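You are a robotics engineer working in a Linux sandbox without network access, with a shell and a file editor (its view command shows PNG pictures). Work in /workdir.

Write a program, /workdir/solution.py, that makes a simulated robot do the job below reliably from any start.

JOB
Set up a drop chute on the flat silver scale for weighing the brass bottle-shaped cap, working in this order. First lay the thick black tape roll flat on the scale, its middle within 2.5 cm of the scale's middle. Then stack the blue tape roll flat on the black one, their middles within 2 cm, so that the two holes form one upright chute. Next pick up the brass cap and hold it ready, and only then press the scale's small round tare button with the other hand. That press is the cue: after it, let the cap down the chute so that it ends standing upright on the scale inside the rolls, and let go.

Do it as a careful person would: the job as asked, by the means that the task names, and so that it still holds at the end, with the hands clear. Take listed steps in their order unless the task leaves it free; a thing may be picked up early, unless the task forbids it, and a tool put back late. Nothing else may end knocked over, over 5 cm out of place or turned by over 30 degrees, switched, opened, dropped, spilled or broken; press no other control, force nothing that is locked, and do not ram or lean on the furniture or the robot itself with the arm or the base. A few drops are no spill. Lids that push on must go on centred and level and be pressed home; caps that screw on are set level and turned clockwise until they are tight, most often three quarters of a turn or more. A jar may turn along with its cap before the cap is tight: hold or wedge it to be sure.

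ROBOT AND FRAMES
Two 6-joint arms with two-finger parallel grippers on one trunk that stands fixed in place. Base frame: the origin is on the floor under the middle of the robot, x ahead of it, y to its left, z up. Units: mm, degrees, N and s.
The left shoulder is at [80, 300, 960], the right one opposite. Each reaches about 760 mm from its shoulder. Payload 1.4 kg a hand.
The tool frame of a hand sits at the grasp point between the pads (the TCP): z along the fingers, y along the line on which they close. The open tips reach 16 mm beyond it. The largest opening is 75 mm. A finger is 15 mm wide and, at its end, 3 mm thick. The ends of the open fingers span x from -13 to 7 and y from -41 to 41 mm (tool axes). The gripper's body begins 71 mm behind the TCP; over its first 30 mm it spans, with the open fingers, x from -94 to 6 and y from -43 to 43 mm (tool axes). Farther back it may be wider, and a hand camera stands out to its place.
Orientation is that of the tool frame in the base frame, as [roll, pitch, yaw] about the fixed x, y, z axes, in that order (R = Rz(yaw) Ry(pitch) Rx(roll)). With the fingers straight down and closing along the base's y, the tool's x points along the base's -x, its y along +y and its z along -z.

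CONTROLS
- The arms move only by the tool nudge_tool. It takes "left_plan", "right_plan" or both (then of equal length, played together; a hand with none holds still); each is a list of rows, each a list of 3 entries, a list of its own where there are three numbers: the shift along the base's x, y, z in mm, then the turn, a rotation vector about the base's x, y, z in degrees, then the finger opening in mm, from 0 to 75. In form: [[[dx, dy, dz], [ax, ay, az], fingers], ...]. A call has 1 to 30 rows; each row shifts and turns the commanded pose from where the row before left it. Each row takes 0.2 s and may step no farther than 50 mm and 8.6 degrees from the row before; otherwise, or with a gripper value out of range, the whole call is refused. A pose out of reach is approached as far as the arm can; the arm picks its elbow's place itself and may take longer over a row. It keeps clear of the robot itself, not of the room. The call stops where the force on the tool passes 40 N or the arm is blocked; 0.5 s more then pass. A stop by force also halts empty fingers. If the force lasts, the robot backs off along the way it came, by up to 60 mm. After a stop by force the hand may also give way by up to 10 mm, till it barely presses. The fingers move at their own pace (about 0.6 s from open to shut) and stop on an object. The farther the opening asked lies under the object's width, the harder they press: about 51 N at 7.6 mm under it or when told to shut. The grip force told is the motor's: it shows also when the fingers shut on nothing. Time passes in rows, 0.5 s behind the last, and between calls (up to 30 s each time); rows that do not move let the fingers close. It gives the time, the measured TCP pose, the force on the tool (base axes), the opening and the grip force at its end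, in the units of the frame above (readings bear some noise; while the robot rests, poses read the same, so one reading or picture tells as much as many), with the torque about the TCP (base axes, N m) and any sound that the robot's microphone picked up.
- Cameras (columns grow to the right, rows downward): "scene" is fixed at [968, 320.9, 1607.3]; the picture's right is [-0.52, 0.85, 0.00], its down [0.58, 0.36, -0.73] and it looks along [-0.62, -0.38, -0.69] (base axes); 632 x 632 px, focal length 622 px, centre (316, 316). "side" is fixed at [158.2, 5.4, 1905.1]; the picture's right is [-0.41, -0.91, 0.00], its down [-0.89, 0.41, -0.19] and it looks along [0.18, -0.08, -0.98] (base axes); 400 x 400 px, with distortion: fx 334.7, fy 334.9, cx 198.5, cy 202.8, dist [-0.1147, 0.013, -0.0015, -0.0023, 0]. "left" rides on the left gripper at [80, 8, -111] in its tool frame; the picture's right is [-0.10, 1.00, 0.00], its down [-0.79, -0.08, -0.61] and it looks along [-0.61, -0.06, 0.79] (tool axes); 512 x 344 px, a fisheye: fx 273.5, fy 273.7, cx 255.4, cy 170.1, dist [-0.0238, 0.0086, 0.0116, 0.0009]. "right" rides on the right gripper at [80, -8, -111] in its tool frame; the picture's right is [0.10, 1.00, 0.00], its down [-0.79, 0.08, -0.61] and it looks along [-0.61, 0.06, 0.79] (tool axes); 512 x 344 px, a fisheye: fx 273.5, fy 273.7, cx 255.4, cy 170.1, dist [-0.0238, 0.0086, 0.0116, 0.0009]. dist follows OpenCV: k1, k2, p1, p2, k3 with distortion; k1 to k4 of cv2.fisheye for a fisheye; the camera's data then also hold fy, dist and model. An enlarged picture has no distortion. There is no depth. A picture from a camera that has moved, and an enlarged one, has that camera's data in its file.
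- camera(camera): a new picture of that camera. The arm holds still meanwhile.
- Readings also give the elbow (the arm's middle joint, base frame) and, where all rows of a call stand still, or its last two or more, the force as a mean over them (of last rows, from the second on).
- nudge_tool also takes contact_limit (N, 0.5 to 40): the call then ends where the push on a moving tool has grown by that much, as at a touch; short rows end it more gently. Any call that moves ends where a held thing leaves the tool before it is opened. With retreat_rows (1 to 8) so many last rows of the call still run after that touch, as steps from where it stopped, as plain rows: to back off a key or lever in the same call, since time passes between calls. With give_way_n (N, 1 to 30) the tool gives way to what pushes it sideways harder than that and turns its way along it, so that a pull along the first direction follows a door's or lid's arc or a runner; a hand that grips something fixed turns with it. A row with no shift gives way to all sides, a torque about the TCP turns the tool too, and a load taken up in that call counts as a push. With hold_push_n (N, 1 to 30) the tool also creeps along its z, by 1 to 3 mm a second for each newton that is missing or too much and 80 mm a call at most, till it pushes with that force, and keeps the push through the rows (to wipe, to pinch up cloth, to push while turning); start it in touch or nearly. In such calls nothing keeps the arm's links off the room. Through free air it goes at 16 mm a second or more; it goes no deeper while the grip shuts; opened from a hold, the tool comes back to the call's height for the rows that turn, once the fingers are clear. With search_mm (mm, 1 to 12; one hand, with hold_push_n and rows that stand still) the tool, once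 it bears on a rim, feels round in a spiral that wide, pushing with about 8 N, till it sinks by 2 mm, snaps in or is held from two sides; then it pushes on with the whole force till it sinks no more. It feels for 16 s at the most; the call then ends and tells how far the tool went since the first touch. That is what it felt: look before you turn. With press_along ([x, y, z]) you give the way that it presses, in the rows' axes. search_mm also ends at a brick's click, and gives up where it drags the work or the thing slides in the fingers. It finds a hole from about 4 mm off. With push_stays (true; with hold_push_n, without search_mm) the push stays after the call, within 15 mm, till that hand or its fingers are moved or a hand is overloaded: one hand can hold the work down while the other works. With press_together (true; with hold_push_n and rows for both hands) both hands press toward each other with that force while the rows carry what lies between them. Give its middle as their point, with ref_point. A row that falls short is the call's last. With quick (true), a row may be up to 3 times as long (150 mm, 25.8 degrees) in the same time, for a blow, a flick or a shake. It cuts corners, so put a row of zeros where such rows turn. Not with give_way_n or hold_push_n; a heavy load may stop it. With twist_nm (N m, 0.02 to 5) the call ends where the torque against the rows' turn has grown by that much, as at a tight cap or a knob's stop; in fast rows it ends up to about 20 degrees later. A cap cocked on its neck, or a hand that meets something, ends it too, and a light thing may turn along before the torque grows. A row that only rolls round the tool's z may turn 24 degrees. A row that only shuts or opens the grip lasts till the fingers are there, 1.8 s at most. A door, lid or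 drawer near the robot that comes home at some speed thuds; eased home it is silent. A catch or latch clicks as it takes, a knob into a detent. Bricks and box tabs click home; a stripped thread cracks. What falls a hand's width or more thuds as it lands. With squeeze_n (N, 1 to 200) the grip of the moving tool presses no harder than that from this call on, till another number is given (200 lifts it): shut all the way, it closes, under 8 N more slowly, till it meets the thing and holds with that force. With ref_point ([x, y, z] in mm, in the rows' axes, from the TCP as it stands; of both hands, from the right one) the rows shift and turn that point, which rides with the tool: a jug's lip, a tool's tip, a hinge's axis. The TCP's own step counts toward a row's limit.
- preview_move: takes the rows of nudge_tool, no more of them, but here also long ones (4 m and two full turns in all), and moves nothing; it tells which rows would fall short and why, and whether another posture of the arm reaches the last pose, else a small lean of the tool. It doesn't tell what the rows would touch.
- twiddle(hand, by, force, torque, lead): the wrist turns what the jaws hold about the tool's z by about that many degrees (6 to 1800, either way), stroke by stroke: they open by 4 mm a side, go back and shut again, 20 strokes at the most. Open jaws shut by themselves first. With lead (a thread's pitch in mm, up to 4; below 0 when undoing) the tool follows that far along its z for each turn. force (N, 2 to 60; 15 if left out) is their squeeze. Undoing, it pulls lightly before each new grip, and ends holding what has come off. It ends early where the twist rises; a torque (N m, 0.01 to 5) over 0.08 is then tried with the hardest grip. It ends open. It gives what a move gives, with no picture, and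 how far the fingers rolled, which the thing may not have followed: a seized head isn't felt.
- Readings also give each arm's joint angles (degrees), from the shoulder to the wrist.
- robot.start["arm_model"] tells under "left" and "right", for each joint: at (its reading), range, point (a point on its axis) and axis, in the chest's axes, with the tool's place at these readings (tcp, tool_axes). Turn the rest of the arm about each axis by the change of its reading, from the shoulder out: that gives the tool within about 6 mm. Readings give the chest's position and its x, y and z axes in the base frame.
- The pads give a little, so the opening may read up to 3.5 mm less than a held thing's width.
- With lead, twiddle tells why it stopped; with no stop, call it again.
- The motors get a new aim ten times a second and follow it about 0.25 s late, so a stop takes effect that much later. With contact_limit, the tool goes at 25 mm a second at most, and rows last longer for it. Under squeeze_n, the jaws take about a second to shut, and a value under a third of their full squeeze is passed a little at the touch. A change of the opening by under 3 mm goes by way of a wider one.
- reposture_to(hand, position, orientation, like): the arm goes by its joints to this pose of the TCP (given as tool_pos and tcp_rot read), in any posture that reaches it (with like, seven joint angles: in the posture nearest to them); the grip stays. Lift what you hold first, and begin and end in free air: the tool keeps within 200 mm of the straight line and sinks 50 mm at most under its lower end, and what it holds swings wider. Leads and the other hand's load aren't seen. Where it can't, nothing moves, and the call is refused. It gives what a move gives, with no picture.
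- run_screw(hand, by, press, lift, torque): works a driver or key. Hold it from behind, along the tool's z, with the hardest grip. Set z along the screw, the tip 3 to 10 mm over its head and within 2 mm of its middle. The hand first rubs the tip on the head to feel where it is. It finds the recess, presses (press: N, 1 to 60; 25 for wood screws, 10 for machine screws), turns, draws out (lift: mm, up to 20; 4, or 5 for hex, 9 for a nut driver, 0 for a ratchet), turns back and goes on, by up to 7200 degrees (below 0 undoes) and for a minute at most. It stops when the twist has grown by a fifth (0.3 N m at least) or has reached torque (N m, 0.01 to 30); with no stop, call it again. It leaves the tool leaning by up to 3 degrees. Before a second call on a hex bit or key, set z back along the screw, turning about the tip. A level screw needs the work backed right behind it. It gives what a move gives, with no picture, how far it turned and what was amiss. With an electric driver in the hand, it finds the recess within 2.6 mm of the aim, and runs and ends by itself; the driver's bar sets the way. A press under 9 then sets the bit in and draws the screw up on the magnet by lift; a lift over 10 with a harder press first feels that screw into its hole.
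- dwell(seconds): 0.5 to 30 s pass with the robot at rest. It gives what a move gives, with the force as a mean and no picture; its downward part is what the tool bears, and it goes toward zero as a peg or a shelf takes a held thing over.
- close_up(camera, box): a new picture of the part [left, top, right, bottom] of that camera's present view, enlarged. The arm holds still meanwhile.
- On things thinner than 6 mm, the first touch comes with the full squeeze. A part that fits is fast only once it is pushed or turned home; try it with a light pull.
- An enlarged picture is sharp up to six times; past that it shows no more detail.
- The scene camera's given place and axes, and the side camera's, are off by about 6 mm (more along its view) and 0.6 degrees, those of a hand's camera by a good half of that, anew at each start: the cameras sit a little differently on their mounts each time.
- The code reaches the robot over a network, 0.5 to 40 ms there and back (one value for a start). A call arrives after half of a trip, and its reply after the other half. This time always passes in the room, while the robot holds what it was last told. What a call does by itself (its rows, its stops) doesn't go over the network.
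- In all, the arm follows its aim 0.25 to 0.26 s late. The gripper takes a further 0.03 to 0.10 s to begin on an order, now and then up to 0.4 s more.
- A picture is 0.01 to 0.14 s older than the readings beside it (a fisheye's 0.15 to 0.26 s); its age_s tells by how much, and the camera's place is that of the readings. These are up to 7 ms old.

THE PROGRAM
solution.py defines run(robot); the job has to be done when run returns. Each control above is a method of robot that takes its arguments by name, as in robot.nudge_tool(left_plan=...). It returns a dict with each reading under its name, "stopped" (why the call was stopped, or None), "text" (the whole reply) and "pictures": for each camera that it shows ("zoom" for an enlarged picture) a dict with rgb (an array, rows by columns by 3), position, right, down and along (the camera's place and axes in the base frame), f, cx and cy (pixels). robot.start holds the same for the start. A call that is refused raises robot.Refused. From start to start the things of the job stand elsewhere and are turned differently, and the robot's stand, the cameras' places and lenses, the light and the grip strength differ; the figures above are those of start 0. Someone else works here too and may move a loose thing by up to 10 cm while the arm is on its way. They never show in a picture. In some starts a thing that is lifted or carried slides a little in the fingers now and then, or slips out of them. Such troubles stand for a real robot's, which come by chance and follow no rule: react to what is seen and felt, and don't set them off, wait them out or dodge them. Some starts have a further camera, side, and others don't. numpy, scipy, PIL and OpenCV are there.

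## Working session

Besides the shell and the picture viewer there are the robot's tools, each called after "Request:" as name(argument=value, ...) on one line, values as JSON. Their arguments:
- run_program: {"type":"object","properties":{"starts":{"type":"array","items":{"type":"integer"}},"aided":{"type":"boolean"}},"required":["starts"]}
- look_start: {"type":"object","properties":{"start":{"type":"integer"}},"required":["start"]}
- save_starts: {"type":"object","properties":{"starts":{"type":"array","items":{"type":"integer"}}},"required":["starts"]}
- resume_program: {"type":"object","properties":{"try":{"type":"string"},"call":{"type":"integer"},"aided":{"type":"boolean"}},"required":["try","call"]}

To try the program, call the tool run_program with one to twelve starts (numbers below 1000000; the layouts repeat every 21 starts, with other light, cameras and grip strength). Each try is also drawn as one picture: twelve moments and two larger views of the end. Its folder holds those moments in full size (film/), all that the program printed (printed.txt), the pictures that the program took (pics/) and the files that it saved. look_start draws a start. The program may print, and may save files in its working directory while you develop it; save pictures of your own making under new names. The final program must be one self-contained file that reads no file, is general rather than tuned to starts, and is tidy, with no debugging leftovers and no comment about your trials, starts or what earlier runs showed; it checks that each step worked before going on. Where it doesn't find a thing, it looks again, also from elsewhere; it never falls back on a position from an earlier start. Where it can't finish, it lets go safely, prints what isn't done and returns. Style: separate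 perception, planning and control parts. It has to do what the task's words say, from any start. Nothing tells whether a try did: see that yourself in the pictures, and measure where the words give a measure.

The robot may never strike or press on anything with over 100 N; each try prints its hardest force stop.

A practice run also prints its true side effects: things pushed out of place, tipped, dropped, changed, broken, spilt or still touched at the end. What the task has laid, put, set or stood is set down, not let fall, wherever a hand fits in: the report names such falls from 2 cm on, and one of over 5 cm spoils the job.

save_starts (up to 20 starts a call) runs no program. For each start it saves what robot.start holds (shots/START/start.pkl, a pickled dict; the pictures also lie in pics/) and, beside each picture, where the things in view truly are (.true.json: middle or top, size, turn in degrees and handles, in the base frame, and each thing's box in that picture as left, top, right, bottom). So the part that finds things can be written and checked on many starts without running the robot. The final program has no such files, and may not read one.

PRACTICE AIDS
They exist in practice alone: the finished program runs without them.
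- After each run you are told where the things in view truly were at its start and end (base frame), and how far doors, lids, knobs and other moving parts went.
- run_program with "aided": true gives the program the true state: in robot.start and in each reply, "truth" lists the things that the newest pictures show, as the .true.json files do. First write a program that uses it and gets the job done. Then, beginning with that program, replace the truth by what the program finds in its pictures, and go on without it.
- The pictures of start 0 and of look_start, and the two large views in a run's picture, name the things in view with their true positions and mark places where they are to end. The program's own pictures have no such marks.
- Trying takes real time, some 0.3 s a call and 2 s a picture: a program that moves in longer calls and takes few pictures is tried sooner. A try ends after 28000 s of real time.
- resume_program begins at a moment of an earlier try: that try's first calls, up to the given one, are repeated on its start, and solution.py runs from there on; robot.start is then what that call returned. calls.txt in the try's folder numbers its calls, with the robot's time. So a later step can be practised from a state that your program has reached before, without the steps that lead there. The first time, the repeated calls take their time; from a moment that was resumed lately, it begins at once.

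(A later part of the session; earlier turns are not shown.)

```bash
cd /workdir; cat src/b_perception.py; cat dev/common.py; cat dev/det.py
```

```text
# =============================================================================
# Perception
# =============================================================================

class View:
    """One picture with its camera.  The camera's pose may be replaced by a better one."""

    def __init__(self, picture):
        self.rgb = np.asarray(picture["rgb"], np.float32) / 255
        self.pose = Pose(picture["position"], Rotation.from_matrix(
            np.c_[picture["right"], picture["down"], picture["along"]]).as_matrix())
        self.focal = np.array([picture["f"], picture.get("fy", picture["f"])])
        self.centre = np.array([picture["cx"], picture["cy"]]) - 0.5
        self.model, self.dist = picture.get("model"), picture.get("dist")
        self.size = np.array(self.rgb.shape[1::-1])
        self.hidden = np.zeros(self.rgb.shape[:2], np.uint8)
        self._blurred = {}

    def at(self, pose):
        view = copy.copy(self)
        view.pose = pose
        return view

    def project(self, points):
        x, y, z = np.moveaxis(self.pose.to_local(points), -1, 0)
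        if self.model == "fisheye":
            r = np.hypot(x, y) + 1e-9
            angle = np.minimum(np.arctan2(r, z), 1.4)
            gain = angle * np.polyval([*self.dist[::-1], 1], angle ** 2) / r
            a, b = x * gain, y * gain
        else:
            a, b = np.clip(np.stack([x, y]) / np.maximum(z, 1.0), -5, 5)
            if self.model:
                k1, k2, p1, p2, k3 = self.dist
                r2 = np.minimum(a * a + b * b, 1.5)
                gain = np.polyval([k3, k2, k1, 1], r2)
                a, b = (a * gain + 2 * p1 * a * b + p2 * (r2 + 2 * a * a),
                        b * gain + 2 * p2 * a * b + p1 * (r2 + 2 * b * b))
        return np.stack([a, b], -1) * self.focal + self.centre

    def blurred(self, sigma):
        if sigma not in self._blurred:
            self._blurred[sigma] = cv2.GaussianBlur(self.rgb, (0, 0), sigma)
        return self._blurred[sigma]

    def shows(self, pixels, border=3):
        """Which pixels lie in the picture and are not covered by the robot."""
        inside = ((pixels >= border) & (pixels <= self.size - 1 - border)).all(-1)
        u, v = np.moveaxis(np.clip(pixels, 0, self.size - 1).astype(int), -1, 0)
        return inside & (self.hidden[v, u] == 0)

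    def hide(self, parts, margin):
        """Mark the picture as covered by these convex clouds of points, and by a margin (mm) more."""
        for points in parts:
            points = points[self.pose.to_local(points)[:, 2] > 10]
            if len(points) > 2:
                hull = cv2.convexHull(np.round(self.project(points)).astype(np.int32))
                farthest = points[np.linalg.norm(points - self.pose.p, axis=1).argmax()]
                cv2.fillConvexPoly(self.hidden, hull, 1)
                cv2.polylines(self.hidden, [hull], True, 1, int(2 * margin * self.pixels_per_mm(farthest)) + 2)

    def pixels_per_mm(self, point):
        return np.linalg.norm(self.project(point + self.pose.R[:, 0]) - self.project(point))


def sample(image, pixels):
    """Bilinear samples of an image at an array of pixels with two or more leading axes."""
    grid = pixels.reshape(pixels.shape[0], -1, 2).astype(np.float32)
    values = cv2.remap(image, grid, None, cv2.INTER_LINEAR, borderMode=cv2.BORDER_REPLICATE)
    return values.reshape(pixels.shape[:-1] + image.shape[2:])


def blocks(thing, points, eye):
    """For each point, whether the thing stands between it and the eye."""
    ways, lengths = unit(eye - points), np.linalg.norm(eye - points, axis=1)
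    nearest = ((thing.middle - points) * ways).sum(1)
    near = np.linalg.norm(points + nearest[:, None] * ways - thing.middle, axis=1) < thing.shape.size
    first = np.maximum(nearest - thing.shape.size, 2.0)[near]
    last = np.minimum(nearest + thing.shape.size, lengths)[near]
    steps = first[:, None] + (last - first)[:, None] * np.linspace(0, 1, 24) ** 1.4
    inside = thing.distance(points[near, None] + steps[..., None] * ways[near, None]) < -0.7
    near[near] = inside.any(1) & (last > first)
    return near


class Edges:
    """The edge probes of a thing that a view should show, with their places in the picture."""

    def __init__(self, view, thing, others=(), part=None):
        eye = thing.pose.to_local(view.pose.p)
        rows = (part or thing.shape.edges)(eye)
        points = thing.pose.to_world(rows[:, :3])
        pixels = view.project(points)
        seen = view.shows(pixels)
        for other in others:
            seen &= ~blocks(other, points, view.pose.p)
        self.share = seen.mean()
        self.points, self.pixels, self.colours = points[seen], pixels[seen], rows[seen, 6:]
        self.along = unit(view.project(self.points + rows[seen, 3:6] @ thing.pose.R.T) - self.pixels)
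        self.inward = self.along[:, ::-1] * [1, -1]
        self.enough = self.share >= 0.2 and len(self.points) >= 16

    def contrast(self, step):
        """Strength of each probe's edge, from the colour step across it (probes on axis -2)."""
        signed = (step * self.colours).sum(-1)
        return np.where(self.colours.any(1), signed, 0.6 * np.linalg.norm(step, axis=-1))

    def match(self, view, reach):
        """For each probe: how far inward (pixels) the picture's edge lies, and its weight."""
        offsets = np.arange(-reach - 1.5, reach + 1.51, 0.5)
        grid = (self.pixels + offsets[:, None, None, None] * self.inward
                + np.array([-1.5, 0, 1.5])[:, None, None] * self.along)
        profile = sample(view.blurred(0.7), grid).mean(1)
        strength = self.contrast(profile[4:] - profile[:-4])
        offsets = offsets[2:-2]
        peaks = (strength[1:-1] >= strength[:-2]) & (strength[1:-1] > strength[2:])
        merit = np.sqrt(np.maximum(strength[1:-1], 0)) * np.exp(-(offsets[1:-1, None] / reach) ** 2) * peaks
        best, probe = merit.argmax(0) + 1, np.arange(len(self.points))
        before, peak, after = (strength[best + k, probe] for k in (-1, 0, 1))
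        shift = 0.25 * (after - before) / np.maximum(2 * peak - before - after, 1e-6)
        weight = np.clip((peak - 0.012) / 0.05, 0, 1) * (merit.max(0) > 0)
        return offsets[best] + np.clip(shift, -0.5, 0.5), weight

    def slopes(self, view):
        """How each probe's pixel moves per mm along the base axes: probes by 3 by 2."""
        return view.project(self.points[:, None] + np.eye(3)) - self.pixels[:, None]

    def scores(self, view, shifts, grain):
        """How well the outline suits the picture, blurred to a grain, after each shift (mm)."""
        pixels = self.pixels + np.einsum("sk,nkp->snp", shifts, self.slopes(view))
        image, gap = view.blurred(0.7 * grain), grain * self.inward
        strength = self.contrast(sample(image, pixels + gap) - sample(image, pixels - gap))
        shown = view.shows(pixels)
        return (np.tanh(strength / 0.06) * shown).sum(1) / (shown.sum(1) + 0.25 * len(self.points) / self.share)


def support(view, thing, others=()):
    """Share of a thing's visible edges that the picture bears out; None if too little of it shows."""
    edges = Edges(view, thing, others)
    if not edges.enough:
        return None
    slack = max(1.1, 0.7 * view.pixels_per_mm(thing.middle))
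    miss, weight = edges.match(view, 3 * slack)
    return float(np.mean(weight * (np.abs(miss) < slack)))


def has_its_colour(view, thing):
    pixels = view.project(thing.pose.to_world(thing.shape.patch))
    shown = view.shows(pixels)
    red, _, blue = sample(view.blurred(0.7), pixels[None])[0].T
    warmth = (red - blue) / (red + blue + 0.04)
    low, high = thing.shape.warmth
    return not shown.any() or np.mean(((warmth > low) & (warmth < high))[shown]) > 0.45


def square_grid(half, step):
    line = np.arange(-np.ceil(half / step), np.ceil(half / step) + 1) * step
    return np.stack(np.meshgrid(line, line), -1).reshape(-1, 2)


def slide(view, thing, reach, others=()):
    """Slide a thing across the line of sight by up to reach (mm); give the shift that suits best."""
    scale = view.pixels_per_mm(thing.middle)
    grain = float(np.clip(round(1.3 * scale), 1, 6))
    sight = thing.middle - view.pose.p
    across = unit(np.cross(sight, view.pose.R[:, 1]))
    shifts = square_grid(reach, max(grain / scale, reach / 24)) @ [across, unit(np.cross(sight, across))]
    best = (-np.inf, np.zeros(3))
    for farther in np.linspace(-0.6, 0.6, 5) * reach:
        trial = Thing(thing.shape, thing.pose.moved(farther * unit(sight)))
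        edges = Edges(view, trial, [trial, *others])
        if edges.enough:
            scores = edges.scores(view, shifts, grain) - 0.04 * ((shifts ** 2).sum(1) + farther ** 2) / reach ** 2
            if scores.max() > best[0]:
                best = (scores.max(), shifts[scores.argmax()] + farther * unit(sight))
    return best[1]


def sweep(view, shape, stances, others, count):
    """Try a shape all over the bench in each stance (its pose at x = y = 0); give the best places."""
    tile, step = 80.0, 5.0 if shape is SCALE else 3.2
    shifts = np.c_[square_grid(tile / 2, step), np.zeros(len(square_grid(tile / 2, step)))]
    found = []
    for x, y in itertools.product(np.arange(320, 881, tile), np.arange(-640, 641, tile)):
        if not view.shows(view.project(shifts[::20] + [x, y, BENCH_Z + shape.height])).any():
            continue
        grain = float(np.clip(round(1.2 * step * view.pixels_per_mm(np.array([x, y, BENCH_Z]))) / 2, 1, 8))
        for stance in stances:
            thing = Thing(shape, stance.moved([x, y, 0]))
            edges = Edges(view, thing, [] if shape is SCALE else [thing], getattr(shape, "outline", None))
            if edges.enough:
                scores = edges.scores(view, shifts, grain)
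                found.append((scores.max(), Thing(shape, thing.pose.moved(shifts[scores.argmax()]))))
    best = []
    for _, thing in sorted(found, key=lambda entry: -entry[0]):
        if (len(best) < count and has_its_colour(view, thing)
                and all(np.linalg.norm(thing.middle - other.middle) > 12 for other in best)
                and all(other.distance(thing.middle) > 0 for other in others)):
            best.append(thing)
    return best


def lever(pull, points, pivot):
    """Pixels per mm of shift and per degree of turn about a pivot, from pixels per mm."""
    return np.c_[pull, np.radians(np.cross(points - pivot, pull))]


def fit_edges(placed, basis, seed, reach, others=()):
    """Find the unknowns for which the things' edges lie on the picture's.

    The unknowns are scaled to be standard normal beforehand.  placed(unknowns) gives the view and
    the things; basis tells how the unknowns shift and turn the camera and each thing.  Returns the
    unknowns and the information that the picture gave about them.
    """
    unknowns, information = seed.copy(), np.zeros((len(seed), len(seed)))
    for span in np.geomspace(max(reach, 2.0), 1.5, 6):
        view, things = placed(unknowns)
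        rows, misses, weights = [], [], []
        for thing, moves in zip(things, basis[1:]):
            edges = Edges(view, thing, [t for t in (*things, *others) if not isinstance(t.shape, Hand)])
            if edges.enough:
                grain = max(1.0, 0.6 * view.pixels_per_mm(thing.middle))
                miss, weight = edges.match(view, span * grain + 1)
                pull = np.einsum("nkp,np->nk", edges.slopes(view), edges.inward)
                rows.append((lever(pull, edges.points, thing.pose.p) @ moves
                             - lever(pull, edges.points, view.pose.p) @ basis[0]) / grain)
                misses.append(miss / grain)
                weights.append(weight)
        if not rows:
            break
        rows, misses, weights = np.vstack(rows), np.concatenate(misses), np.concatenate(weights)
        step = np.zeros(len(seed))
        for tolerance in np.geomspace(span, max(0.8, span / 4), 4):
            w = 0.25 * weights / (1 + ((misses - rows @ step) / tolerance) ** 2) ** 2
            information = rows.T @ (rows * w[:, None])
            step = np.linalg.solve(information + np.eye(len(seed)), rows.T @ (w * misses) - unknowns)
        unknowns += step
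    return unknowns, information


def fit_alone(view, thing, spread, others):
    """Fit one thing to a picture whose camera is taken as known; give it with its support."""
    def placed(unknowns):
        return view, [Thing(thing.shape, thing.pose.moved(*(unknowns * spread).reshape(2, 3)))]

    unknowns, _ = fit_edges(placed, [np.zeros((6, 6)), np.diag(spread)], np.zeros(6), 5.0, others)
    fitted = placed(unknowns)[1][0]
    return support(view, fitted, [fitted, *others]) or 0.0, fitted


def stances(shape, level):
    """The ways in which a shape can stand on a level, as far as its outline tells them apart."""
    turns = {SCALE: range(0, 180, 6), START_BUTTON: range(0, 90, 15)}.get(shape, [0])
    return [Pose(level * UP, turn(angle * UP)) for angle in turns]


def search(view, shape, poses, others):
    """Look for a shape all over one picture; give (support, thing) pairs, the best first."""
    candidates = sweep(view, shape, poses, others, 6)
    if shape is SCALE:
        candidates += [Thing(shape, thing.pose.moved(0, 180 * UP)) for thing in candidates]
    fits = [fit_alone(view, thing, np.array([8, 8, 5, 1, 1, 6.0]), others) for thing in candidates]
    return sorted((f for f in fits if has_its_colour(view, f[1])), key=lambda f: -f[0])


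import sys,os,pickle,glob,json,time
os.environ['OMP_NUM_THREADS']='1'; os.environ['OPENBLAS_NUM_THREADS']='1'
exec(''.join(open(f).read() for f in sorted(glob.glob('/workdir/src/*.py'))))
cv2.setNumThreads(1)
from PIL import Image
np.set_printoptions(suppress=True,linewidth=200,precision=1)
def start(s): return pickle.load(open(f'/workdir/shots/{s}/start.pkl','rb'))
def truth(s):
    T={}
    for k in (s%21,s%21+21,s):
      for f in glob.glob(f'/workdir/shots/{k}/pics/*.true.json'):
        for t in json.load(open(f))['things']: T[t['name']]=t
    return T
def true_things(T):
    o={}
    for n,s in [('duct tape',BLACK_ROLL),('masking tape',BLUE_ROLL),('parts scale',SCALE),('brass master cap',CAP)]:
        if n in T: o[n]=Thing(s,Pose([*T[n]['centre'][:2],T[n]['foot_top_z'][0]],turn([0,0,T[n]['yaw']])))
    for n in ['left start button','right start button']:
        if n in T: o[n]=Thing(START_BUTTON,Pose([*T[n]['centre'][:2],900]))
    return o
def draw(view,things,z=2,flip=False):
    rgb=view.rgb.copy(); rgb[view.hidden>0,1]+=.08
    im=cv2.resize((np.clip(rgb,0,1)*255).astype(np.uint8),None,fx=z,fy=z,interpolation=cv2.INTER_CUBIC)
    for t in things:
        e=Edges(view,t,[x for x in things if not isinstance(x.shape,Hand)])
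        for p in e.pixels: cv2.circle(im,tuple(np.round(((p+.5)*z-.5)*8).astype(int)),8,(255,0,255),-1,cv2.LINE_AA,3)
    return np.ascontiguousarray(im[::-1,::-1]) if flip else im
exec(open('dev/common.py').read())
from multiprocessing import Pool
cam=sys.argv[1]
def job(s):
    d=start(s); T=true_things(truth(s)); 
    if cam not in d['pictures']: return f'{s} none'
    v=View(d['pictures'][cam]); o=f'{s:2d}'; t0=time.time()
    for shape in (BLACK_ROLL,BLUE_ROLL,SCALE,CAP,START_BUTTON):
        r=search(v,shape,stances(shape,900),[])
        tr=[t for t in T.values() if t.shape is shape]
        def ok(t): return any(np.linalg.norm(t.pose.p-x.pose.p)<35 and (shape is not SCALE or abs(turn_between(t.pose.R,x.pose.R)[2])<5) for x in tr)
        def near(t): return any(np.linalg.norm(t.pose.p-x.pose.p)<45 for x in tr) and shape is not SCALE
        g=max([a for a,t in r if ok(t)],default=0); b=max([a for a,t in r if not ok(t) and not near(t)],default=0)
        o+=f' | {shape.name[:5]} {g:.2f} {b:.2f}'+('!!' if g<b+.05 or g<.45 else '  ')
    return o+f' {time.time()-t0:.0f}s'
with Pool(2) as p:
    for o in p.imap(job,range(int(sys.argv[2]),int(sys.argv[3]))): print(o,flush=True)
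```

```bash
cd /workdir; cat solution.py; cat dev/tune2.py; cat dev/cal2.py; cat dev/summ.py; cat dev/mont.py; python dev/summ.py 2>/dev/null | head -60
```

```text
import numpy as np, pickle, time
from scipy.spatial.transform import Rotation as Rot
class Kin:
    def __init__(s,m,chest):
        idx=[0,1,3,4,5,6]
        s.at=np.array(m['at'])[idx]; s.rng=np.array(m['range'])[idx]
        s.pt=np.array(m['point'])[idx]+chest; s.ax=np.array(m['axis'])[idx]; s.ax/=np.linalg.norm(s.ax,axis=1)[:,None]
        s.tcp=np.array(m['tcp'])+chest; s.R0=Rot.from_matrix(np.array(m['tool_axes']).T).as_matrix()
    def fk(s,q):
        R=np.eye(3); t=np.zeros(3); P=[];A=[]
        for i in range(6):
            P.append(R@s.pt[i]+t); A.append(R@s.ax[i])
            Ri=Rot.from_rotvec(s.ax[i]*np.radians(q[i]-s.at[i])).as_matrix()
            t=t+R@(s.pt[i]-Ri@s.pt[i]); R=R@Ri
        return R@s.tcp+t,R@s.R0,np.array(P),np.array(A)
    def ik(s,p,R,q0=None):
        q=(s.at if q0 is None else q0).copy()
        for it in range(60):
            pp,RR,P,A=s.fk(q)
            e=np.r_[p-pp,200*Rot.from_matrix(R@RR.T).as_rotvec()]
            if np.linalg.norm(e)<0.05: break
            J=np.r_[np.cross(A,pp-P).T,200*A.T]
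            d=np.degrees(np.linalg.solve(J.T@J+25*np.eye(6),J.T@e))
            d*=min(1,20/np.abs(d).max()); q=q+d
        return q,np.linalg.norm(e)
def att(az,tilt,roll=0):
    return Rot.from_euler('z',az,degrees=True).as_matrix()@Rot.from_euler('y',-tilt,degrees=True).as_matrix()@np.diag([-1.,1,-1])@Rot.from_euler('z',roll,degrees=True).as_matrix()
LOG=[]
class Arm:
    def __init__(s,robot,side):
        s.r=robot;s.side=side;s.last=robot.start;s.k=Kin(robot.start['arm_model'][side],np.array(robot.start['chest position']))
        s.cp,s.cR=s.pose(); s.w=75; s.trace=[]
    def pose(s): return np.array(s.last[s.side+'_tool_pos']),Rot.from_euler('xyz',s.last[s.side+'_tcp_rot'],degrees=True).as_matrix()
    def q(s): return np.array(s.last[s.side+'_joint angles'])[[0,1,3,4,5,6]]
    def go(s,p,R,w=None,step=30,joint=True,**kw):
        if w is not None: s.w=w
        p=np.array(p,float)
        q0,_=s.k.ik(s.cp,s.cR,s.q()); q1,e=s.k.ik(p,R,q0)
        if e>1 or (q1<s.k.rng[:,0]).any() or (q1>s.k.rng[:,1]).any(): print('unreachable',p,q1,e); return False
        n=int(max(np.linalg.norm(p-s.cp)/step,np.abs(q1-q0).max()/4.5,np.degrees(Rot.from_matrix(R@s.cR.T).magnitude())/5))+1
        rows=[];pp,RR=s.cp,s.cR
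        for i in range(1,n+1):
            if joint: a,B=s.k.fk(q0+(q1-q0)*i/n)[:2]
            else: a=s.cp+(p-s.cp)*i/n; B=Rot.from_rotvec(Rot.from_matrix(R@s.cR.T).as_rotvec()*i/n).as_matrix()@s.cR
            rows.append([(a-pp).tolist(),Rot.from_matrix(B@RR.T).as_rotvec(degrees=True).tolist(),s.w]); pp,RR=a,B
        for i in range(0,n,30):
            s.last=s.r.nudge_tool(**{s.side+'_plan':rows[i:i+30]},**kw)
        s.cp,s.cR=p,R
        a,B=s.pose(); f=s.k.fk(s.q())
        s.trace.append((p,a,s.q(),q1))
        if s.last['stopped'] or [k for k in s.last if 'reach' in k] or np.linalg.norm(a-p)>12: print(s.side,'go',p.round(0),'err',(a-p).round(1),Rot.from_matrix(B@R.T).as_rotvec(degrees=True).round(1),'dq',(s.q()-q1).round(1),'fk',(f[0]-a).round(1),'F',s.last[s.side+'_wrist_force'],s.last['stopped'],[k for k in s.last if 'reach' in k],s.last['t'])
        return True
    def snap(s,tag,cam=None,box=None):
        r=s.r.close_up(camera=cam or s.side,box=box) if box is not None else s.r.camera(camera=cam or s.side)
        LOG.append((tag,s.side,{k:v for k,v in s.last.items() if k not in('pictures','text')},list(r['pictures'].values())[0])); return LOG[-1][3]
def proj(c,P):
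    d=np.array(P)-c['position']; z=d@c['along']; return np.array([c['cx']+c['f']*(d@c['right'])/z,c['cy']+c['f']*(d@c['down'])/z])
def feas(A,p,R):
    az=np.degrees(np.arctan2(p[1]-A.k.pt[0][1],p[0]-60))
    q0=np.array([az*A.k.ax[0][2],30,70,50,90,0.])
    q,e=A.k.ik(p,R,q0); return e<1 and (q>A.k.rng[:,0]+3).all() and (q<A.k.rng[:,1]-3).all() and q[2]>15
def run(robot):
    rng=np.random.default_rng(int(abs(robot.start['pictures']['scene']['position'][0])))
    T={t['name']:t for t in robot.start['truth']}; sc=robot.start['pictures']['scene']
    arms=[Arm(robot,'left'),Arm(robot,'right')]
    for A,sg in zip(arms,(1,-1)):
        p=A.cp.copy(); p[2]=max(p[2],1010); A.go(p,A.cR,joint=False)
        A.go([330,sg*330,1100],att(0,35))
    for A,sg in zip(arms,(1,-1)):
        n=0; tries=0
        while n<14 and tries<4000:
            tries+=1
            name=rng.choice(['parts scale','parts scale','duct tape' if sg>0 else 'masking tape'])
            c=np.array(T[name]['centre']); tilt=rng.uniform(15,65)
            az=np.degrees(np.arctan2(c[1]-sg*300,c[0]-60))+rng.uniform(-40,40); R=att(az,tilt)
            p=c-np.array([np.cos(np.radians(az)),np.sin(np.radians(az)),0])*rng.uniform(0,150); p[2]=rng.uniform(1010,1070)
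            cam=p+R@[80,0,-111]; d=c-cam; ang=np.degrees(np.arctan2(np.hypot(*d[:2]),-d[2]))-tilt
            if cam[2]<1020 or not 14<ang<32 or not feas(A,p,R) or np.hypot(p[0]-60,p[1]-sg*300)<250 or sg*p[1]<-120: continue
            A.go(p,R,75 if n%3 else 0); A.last=robot.nudge_tool(**{A.side+'_plan':[[[0,0,0],[0,0,0],A.w]]}); A.snap(name); n+=1
        if sg<0 and sc['position'][1]<-500:
            p=np.array([480,-250,1080.]); v=sc['position']-p; v/=np.linalg.norm(v); best=None
            for a in range(0,360,10):
                for s2 in (1,-1):
                    e1=np.cross(v,[0,0,1]); e1/=np.linalg.norm(e1); z=np.cos(np.radians(a))*e1+np.sin(np.radians(a))*np.cross(v,e1)
                    R=np.c_[np.cross(s2*v,z),s2*v,z]
                    if feas(A,p,R) and (p+R@[80,0,-111])[2]>1030 and best is None and z[0]>.6: best=R
            if best is not None:
                A.go(p,best,0); A.last=robot.nudge_tool(**{A.side+'_plan':[[[0,0,0],[0,0,0],A.w]]*3}); R=best
                u=proj(sc,p+R@[0,0,-110]); A.snap('prof','scene',np.clip([u[0]-170,u[1]-170,u[0]+170,u[1]+170],0,632).tolist())
                u=proj(sc,p+R@[-20,0,-30]); A.snap('prof','scene',np.clip([u[0]-80,u[1]-80,u[0]+80,u[1]+80],0,632).tolist())
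        A.go([330,sg*330,1100],att(0,35))
    pickle.dump((T,robot.start['arm_model'],LOG),open('log.pkl','wb'))
    pickle.dump([A.trace for A in arms],open('trace.pkl','wb'))
exec(open('dev/tune.py').read().split('rows=[]')[0])
def score(shape):
    c=sorted(crops[shape],key=lambda x:-x[0])[:24:2]; tot=0
    for sc,v,t,o in c:
        su,t=fit_alone(v,t,np.array([1,1,.5,.2,.2,.1]),[]); e=Edges(v,t,[t]); mi,w=e.match(v,3); tot+=np.mean(w*np.exp(-(mi/.8)**2))
    return tot/len(c)
B=START_BUTTON
for name,vals in [('BOX_TOP',[43,44,45,46,47]),('HALF',[34,34.5,35,35.5]),('KNOB_Z',[58,59,60,61,62]),('KNOB',[26,27,28,29]),('KNOB_Z',[58,59,60,61,62])]:
    r=[]
    for x in vals: setattr(B,name,x); r.append(round(score(B),3))
    setattr(B,name,vals[np.argmax(r)]); print(name,vals,r)
# cap: mean inward miss by height
acc={}
for sc,v,t,o in sorted(crops[CAP],key=lambda x:-x[0])[:40]:
    su,t=fit_alone(v,t,np.array([1,1,.3,.2,.2,.1]),[]); e=Edges(v,t,[t]); mi,w=e.match(v,3)
    for p,a,b in zip(t.pose.to_local(e.points),mi,w):
        if b>.5: acc.setdefault(round(p[2],1),[]).append(a/sc)
print([(k,round(float(np.median(v)),1),len(v)) for k,v in sorted(acc.items())])
# fingers
acc={};X=[]
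for s in range(40):
    d=start(s)
    for side in ('left','right'):
        v=View(d['pictures'][side]); tool=Pose(d[side+'_tool_pos'],Rotation.from_euler('xyz',d[side+'_tcp_rot'],degrees=True).as_matrix())
        h=Thing(Hand(75.),tool); sp=np.array([3,3,3,.4,.4,.4])
        h0=h; h=Thing(h.shape,h.pose.moved(slide(v,h,8)))
        def placed(u): return v,[Thing(h.shape,h.pose.moved(*(u*sp).reshape(2,3)))]
        u,H=fit_edges(placed,[np.zeros((6,6)),np.diag(sp)],np.zeros(6),4.); t=placed(u)[1][0]
        X.append(np.r_[tool.to_local(t.pose.p),tool.R.T@turn_between(tool.R,t.pose.R),10*support(v,t)])
        e=Edges(v,t); mi,w=e.match(v,3)
        for p,a,b in zip(t.pose.to_local(e.points),mi,w):
            if b>.5: acc.setdefault((bool(p[0]>6),round(p[2],1)),[]).append(a/2)
X=np.array(X); print(X.mean(0),np.median(X,0),X.std(0),X[:,6].min())
print([(k[1],round(float(np.median(v)),1)) for k,v in sorted(acc.items())])
import sys; sys.path.insert(0,'dev')
from lib import *
np.set_printoptions(suppress=True,linewidth=200,precision=2)
D=pickle.load(open('dev/cal.pkl','rb'))
for mode in (2,):
 for s in (19,4,13):
  T,m,L=pickle.load(open(f'runs/006_start{s}/log.pkl','rb'))
  for side in ('left','right'):
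    k=Kin(m[side],np.array([0,0,960.])); d=[x for x in D if x[0]==s and x[1]==side]
    def res(x):
        o=[]
        for _,_,q,p,R,tp,tR,sup in d:
            p0,R0,P,A=k.fk(q)
            tau=np.array([np.cross(p0+R0@[-44,0,-120]-P[i],[0,0,-1])@A[i] for i in range(6)])/300
            p1,R1,_,_=k.fk(q+x[:6]+x[12:18]*tau)
            pp=p+p1-p0; RR=R1@R0.T@R
            pp=pp+RR@x[6:9]+x[18:21]; RR=Rot.from_rotvec(np.radians(x[21:24])).as_matrix()@RR@Rot.from_rotvec(np.radians(x[9:12])).as_matrix()
            o.append(np.r_[tp-pp,5*Rot.from_matrix(tR@RR.T).as_rotvec(degrees=True)])
        return np.array(o)
    sg=np.r_[[3]*6,[2]*3,[.3]*3,[2 if mode==1 else 1e-4]*6,[8 if mode==2 else 1e-4]*3,[1e-4]*3]
    x=least_squares(lambda x:np.r_[res(x*sg).ravel()/.7,x],np.zeros(24),loss='soft_l1').x*sg
    r=res(x); qh=k.ik(np.array([306,300*(1 if side=="left" else -1),885.]),np.diag([-1.,1,-1]))[0]; print(s,side,[(k.fk(q+x[:6])[0]-k.fk(q)[0]+x[18:21]).round(1) for q in (k.at,qh)])
 print()
import pickle, json, glob, numpy as np
from PIL import Image, ImageDraw
for s in range(40):
    d=pickle.load(open(f'shots/{s}/start.pkl','rb'))
    T={}
    for f in glob.glob(f'shots/{s}/pics/*.true.json'):
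        for t in json.load(open(f))['things']: T[t['name']]=t
    o=f"{s:2d} "
    for n in ['duct tape','masking tape','parts scale','brass master cap','parts scale tare button','left start button']:
        t=T.get(n)
        o+= f"{n[:4]} {[int(x) for x in t['centre']]} " if t else f'{n} NONE '
        if t and n=='parts scale': o+=f"yaw {t['yaw']} "
    print(o, list(d['pictures']), d['chest position'])
    if s<22: print('    ',[(n[:4],T[n]['size']) for n in ['duct tape','masking tape','parts scale','brass master cap'] if n in T], d['pictures']['scene']['position'], d['pictures']['scene']['f'], d['pictures']['scene']['rgb'].shape, d['left_tool_pos'], d['right_tool_pos'])
    ex=set(T)-{'duct tape','masking tape','parts scale','brass master cap','parts scale tare button','left start button','right start button','ring lift switch','gauge plunger','red light switch'}
    if ex: print('   extra',ex)
for k in range(0,24,6):
    im=Image.new('RGB',(632*3,632*2))
    for i in range(6):
        a=Image.fromarray(pickle.load(open(f'shots/{k+i}/start.pkl','rb'))['pictures']['scene']['rgb'])
        ImageDraw.Draw(a).text((5,5),str(k+i),fill=(255,255,0))
        im.paste(a,(632*(i%3),632*(i//3)))
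    im.save(f'dev/m{k}.png')
import sys
from PIL import Image, ImageDraw
out=sys.argv[1]; cols=int(sys.argv[2]); w=int(sys.argv[3]); fs=sys.argv[4:]
ims=[Image.open(f).convert('RGB') for f in fs]
ims=[i.resize((w,int(i.height*w/i.width)),Image.LANCZOS) for i in ims]
rows=[ims[i:i+cols] for i in range(0,len(ims),cols)]
H=sum(max(i.height for i in r) for r in rows)
m=Image.new('RGB',(w*cols,H)); y=0;k=0
for r in rows:
    for j,i in enumerate(r):
        ImageDraw.Draw(i).text((4,4),'/'.join(fs[k].split('/')[-3:]),fill=(255,255,0)); k+=1
        m.paste(i,(j*w,y))
    y+=max(i.height for i in r)
m.save(out)
 0 duct [405, 224, 924] mask [500, -328, 912] part [464, -65, 909] yaw 155.0 bras [636, 132, 939] part [450, 36, 919] left [635, 205, 962]  ['scene', 'right', 'left', 'side'] [0.0, 0.2, 959.9]
     [('duct', [115.0, 115.0, 48.0]), ('mask', [112.0, 112.0, 25.0]), ('part', [170.0, 220.0, 18.0]), ('bras', [37.0, 36.0, 78.0])] [ 968.   320.9 1607.3] 621.7 (632, 632, 3) [305.6, 302.5, 1033.2] [236.8, -460.3, 1033.6]
 1 duct [551, 209, 924] mask [525, -161, 912] part [520, 29, 909] yaw -90.0 bras [672, 138, 939] part [434, -26, 919] left [685, 455, 962]  ['scene', 'right', 'left', 'side'] [0.1, -0.1, 960.1]
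     [('duct', [115.0, 115.0, 48.0]), ('mask', [112.0, 112.0, 25.0]), ('part', [170.0, 220.0, 18.0]), ('bras', [37.0, 36.0, 78.0])] [ 709.1 -697.2 1457.4] 828.4 (632, 632, 3) [306.3, 299.2, 884.8] [306.0, -297.6, 884.4]
   extra {'pocket tray'}
 2 duct [453, 164, 924] mask [516, -300, 912] part [518, -100, 909] yaw -82.0 bras [655, 129, 939] part [440, -166, 919] left [685, 255, 962]  ['scene', 'right', 'left', 'side'] [0.1, 0.0, 959.9]
     [('duct', [115.0, 115.0, 48.0]), ('mask', [112.0, 112.0, 25.0]), ('part', [170.0, 220.0, 18.0]), ('bras', [37.0, 36.0, 78.0])] [ 705.8 -571.  1654.6] 628.1 (632, 632, 3) [306.4, 297.6, 884.4] [302.6, -297.6, 884.4]
   extra {'count button', 'pocket tray'}
 3 duct [522, 449, 924] mask [473, -150, 912] part [487, 117, 909] yaw 175.0 bras [533, 298, 939] part [440, 208, 919] left start button NONE  ['scene', 'right', 'left', 'side'] [0.1, -0.0, 960.1]
     [('duct', [115.0, 115.0, 48.0]), ('mask', [112.0, 112.0, 25.0]), ('part', [170.0, 220.0, 18.0]), ('bras', [37.0, 36.0, 78.0])] [  26.4  666.2 1739.8] 680.9 (632, 632, 3) [181.9, 533.5, 885.6] [306.0, -298.6, 884.4]
   extra {'count button', 'air pressure knob', 'park button', 'pocket tray'}
 4 duct [427, 258, 924] mask [511, -257, 912] part [529, -50, 909] yaw -90.0 bras [618, 110, 939] part [443, -105, 919] left [685, 255, 962]  ['scene', 'right', 'left', 'side'] [-0.2, 0.0, 960.1]
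     [('duct', [115.0, 115.0, 48.0]), ('mask', [112.0, 112.0, 25.0]), ('part', [170.0, 220.0, 18.0]), ('bras', [37.0, 36.0, 78.0])] [1155.4  -40.6 1500.2] 663.9 (632, 632, 3) [291.8, 378.1, 884.1] [308.7, -301.1, 884.9]
   extra {'pocket tray'}
 5 duct [449, 191, 924] mask [436, -211, 912] part [499, 12, 909] yaw -88.0 bras [695, 118, 939] part [415, -46, 919] left [685, 455, 962]  ['scene', 'right', 'left', 'side'] [0.2, 0.1, 959.8]
     [('duct', [115.0, 115.0, 48.0]), ('mask', [112.0, 112.0, 25.0]), ('part', [170.0, 220.0, 18.0]), ('bras', [37.0, 36.0, 78.0])] [ 962.4   91.7 1712.1] 764.5 (632, 632, 3) [306.0, 297.9, 884.8] [305.6, -298.2, 884.4]
   extra {'pocket tray'}
 6 duct [433, 470, 924] mask [389, -147, 912] part [421, 186, 909] yaw 12.0 bras [594, 440, 939] part [493, 113, 919] left [635, 255, 962]  ['scene', 'right', 'left', 'side'] [0.0, -0.1, 959.9]
     [('duct', [115.0, 115.0, 48.0]), ('mask', [112.0, 112.0, 25.0]), ('part', [170.0, 220.0, 18.0]), ('bras', [37.0, 36.0, 78.0])] [1190.1   14.7 1671.7] 519.1 (632, 632, 3) [299.3, 246.1, 1033.4] [236.8, -462.5, 1034.6]
   extra {'count button'}
 7 duct [558, 269, 924] mask [560, -219, 912] part [580, 63, 909] yaw 173.0 bras [709, 326, 939] part [536, 155, 919] left [785, 255, 962]  ['scene', 'right', 'left', 'side'] [-0.0, -0.0, 960.0]
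     [('duct', [115.0, 115.0, 48.0]), ('mask', [112.0, 112.0, 25.0]), ('part', [170.0, 220.0, 18.0]), ('bras', [37.0, 36.0, 78.0])] [1138.8  -71.6 1624.2] 610.3 (632, 632, 3) [397.6, 299.7, 884.9] [397.5, -300.6, 884.0]
   extra {'count button', 'pocket tray'}
 8 duct [543, 279, 924] mask [457, -333, 912] part [536, -17, 909] yaw 16.0 bras [688, 66, 939] part [613, -84, 919] left [635, 205, 962]  ['scene', 'right', 'left', 'side'] [0.1, 0.1, 960.1]
     [('duct', [115.0, 115.0, 48.0]), ('mask', [112.0, 112.0, 25.0]), ('part', [170.0, 220.0, 18.0]), ('bras', [37.0, 36.0, 78.0])] [1113.7   27.4 1732.5] 648.7 (632, 632, 3) [306.2, 302.4, 1033.4] [236.8, -463.6, 1034.6]
   extra {'count button', 'park button'}
 9 duct [514, 382, 924] mask [567, -90, 912] part [542, 138, 909] yaw -158.0 bras [661, 371, 939] part [459, 197, 919] left start button NONE  ['scene', 'right', 'left', 'side'] [0.1, -0.1, 960.1]
     [('duct', [115.0, 115.0, 48.0]), ('mask', [112.0, 112.0, 25.0]), ('part', [170.0, 220.0, 18.0]), ('bras', [37.0, 36.0, 78.0])] [ 297.7 -623.9 1664.4] 859.7 (632, 632, 3) [187.9, 530.6, 886.1] [306.0, -302.3, 884.6]
   extra {'load button', 'count button', 'air pressure knob', 'park button', 'pocket tray', 'lane dial'}
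10 duct [497, 145, 924] mask [512, -278, 912] part [564, -95, 909] yaw -76.0 bras [619, 151, 939] part [494, -169, 919] left [685, 255, 962]  ['scene', 'right', 'left', 'side'] [-0.1, 0.0, 960.1]
     [('duct', [115.0, 115.0, 48.0]), ('mask', [112.0, 112.0, 25.0]), ('part', [170.0, 220.0, 18.0]), ('bras', [37.0, 36.0, 78.0])] [ 701.2  662.4 1508.9] 786.3 (632, 632, 3) [305.7, 300.3, 884.9] [306.9, -299.9, 884.7]
   extra {'pocket tray'}
11 duct [436, 210, 924] mask [527, -296, 912] part [501, -76, 909] yaw -113.0 bras [732, 165, 939] part [400, -94, 919] left [685, 355, 962]  ['scene', 'right', 'left', 'side'] [-0.1, 0.1, 960.0]
     [('duct', [115.0, 115.0, 48.0]), ('mask', [112.0, 112.0, 25.0]), ('part', [170.0, 220.0, 18.0]), ('bras', [37.0, 36.0, 78.0])] [1088.2 -479.9 1487.1] 670.3 (632, 632, 3) [292.7, 378.0, 885.3] [307.0, -299.3, 884.5]
   extra {'count button', 'pocket tray'}
12 duct [476, 373, 924] mask [542, -84, 912] part [495, 107, 909] yaw -178.0 bras [676, 201, 939] part [437, 191, 919] left start button NONE  ['scene', 'right', 'left', 'side'] [-0.1, -0.0, 960.1]
     [('duct', [115.0, 115.0, 48.0]), ('mask', [112.0, 112.0, 25.0]), ('part', [170.0, 220.0, 18.0]), ('bras', [37.0, 36.0, 78.0])] [ -41.5  657.  1682.7] 667.4 (632, 632, 3) [197.5, 525.6, 885.5] [306.6, -300.0, 884.5]
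   extra {'count button', 'pocket tray'}
13 duct [534, 384, 924] mask [517, -178, 912] part [411, 35, 909] yaw -178.0 bras [699, 146, 939] part [353, 119, 919] left [635, 405, 962]  ['scene', 'right', 'left', 'side'] [0.0, -0.2, 959.9]
     [('duct', [115.0, 115.0, 48.0]), ('mask', [112.0, 112.0, 25.0]), ('part', [170.0, 220.0, 18.0]), ('bras', [37.0, 36.0, 78.0])] [1165.8  175.  1742.5] 731.3 (632, 632, 3) [211.4, 512.1, 1033.7] [237.9, -461.2, 1034.0]
   extra {'count button', 'park button'}
14 duct [536, 209, 924] mask [507, -362, 912] part [544, -96, 909] yaw -97.0 bras [582, 45, 939] part [452, -140, 919] left [685, 305, 962]  ['scene', 'right', 'left', 'side'] [-0.1, -0.1, 960.1]
     [('duct', [115.0, 115.0, 48.0]), ('mask', [112.0, 112.0, 25.0]), ('part', [170.0, 220.0, 18.0]), ('bras', [37.0, 36.0, 78.0])] [ 715.   614.9 1572.8] 814.3 (632, 632, 3) [306.3, 297.7, 885.6] [307.1, -301.1, 884.5]
   extra {'pocket tray'}
15 duct [518, 34, 924] mask [556, -446, 912] part [491, -198, 909] yaw -87.0 bras [644, -37, 939] part [408, -257, 919] left [685, 205, 962]  ['scene', 'right', 'left', 'side'] [-0.0, 0.1, 960.0]
     [('duct', [115.0, 115.0, 48.0]), ('mask', [112.0, 112.0, 25.0]), ('part', [170.0, 220.0, 18.0]), ('bras', [37.0, 36.0, 78.0])] [ 788.7  617.6 1501.6] 758.8 (632, 632, 3) [308.6, 298.0, 884.7] [307.9, -300.0, 884.7]
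16 duct [610, 198, 924] mask [452, -341, 912] part [482, -77, 909] yaw -127.0 bras [672, -7, 939] part [380, -70, 919] left start button NONE  ['scene', 'right', 'left', 'side'] [0.1, 0.1, 960.1]
     [('duct', [115.0, 115.0, 48.0]), ('mask', [112.0, 112.0, 25.0]), ('part', [170.0, 220.0, 18.0]), ('bras', [37.0, 36.0, 78.0])] [ 932.9 -363.2 1726.3] 738.4 (632, 632, 3) [302.2, 299.7, 889.1] [302.7, -299.9, 884.4]
   extra {'count button', 'load button', 'park button', 'lane dial'}
17 duct [379, 234, 924] mask [503, -316, 912] part [464, -12, 909] yaw -87.0 bras [682, 45, 939] part [381, -71, 919] left [635, 305, 962]  ['scene', 'right', 'left', 'side'] [0.2, -0.1, 959.9]
     [('duct', [115.0, 115.0, 48.0]), ('mask', [112.0, 112.0, 25.0]), ('part', [170.0, 220.0, 18.0]), ('bras', [37.0, 36.0, 78.0])] [ 806.3 -689.8 1590.7] 685.9 (632, 632, 3) [305.6, 300.2, 1033.1] [237.1, -463.3, 1034.7]
18 duct [555, 302, 924] mask [471, -310, 912] part [574, 51, 909] yaw -29.0 bras [769, 211, 939] part [580, -51, 919] left [685, 255, 962]  ['scene', 'right', 'left', 'side'] [-0.0, 0.0, 960.0]
     [('duct', [115.0, 115.0, 48.0]), ('mask', [112.0, 112.0, 25.0]), ('part', [170.0, 220.0, 18.0]), ('bras', [37.0, 36.0, 78.0])] [ 879.4  466.4 1721.5] 728.5 (632, 632, 3) [307.0, 301.3, 884.5] [309.0, -299.6, 885.0]
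   extra {'count button', 'pocket tray'}
19 duct [404, 456, 924] mask [422, -55, 912] part [485, 163, 909] yaw -89.0 bras [583, 364, 939] part [399, 107, 919] left [635, 255, 962]  ['scene', 'right', 'left', 'side'] [-0.0, -0.0, 959.9]
     [('duct', [115.0, 115.0, 48.0]), ('mask', [112.0, 112.0, 25.0]), ('part', [170.0, 220.0, 18.0]), ('bras', [37.0, 36.0, 78.0])] [ 619.2 -776.8 1565.7] 868.2 (632, 632, 3) [240.1, 463.4, 1034.0] [236.2, -459.2, 1034.6]
   extra {'count button', 'park button'}
20 duct [433, 179, 924] mask [502, -227, 912] part [465, -53, 909] yaw -92.0 bras [650, 94, 939] part [377, -106, 919] left [635, 405, 962]  ['scene', 'right', 'left', 'side'] [-0.0, 0.0, 960.1]
     [('duct', [115.0, 115.0, 48.0]), ('mask', [112.0, 112.0, 25.0]), ('part', [170.0, 220.0, 18.0]), ('bras', [37.0, 36.0, 78.0])] [  38.1  363.7 1720. ] 668.6 (632, 632, 3) [303.4, 302.2, 1033.0] [236.4, -463.5, 1035.0]
21 duct [405, 224, 924] mask [500, -328, 912] part [464, -65, 909] yaw 155.0 bras [636, 132, 939] part [450, 36, 919] left [635, 205, 962]  ['scene', 'right', 'left', 'side'] [0.0, -0.0, 959.8]
```

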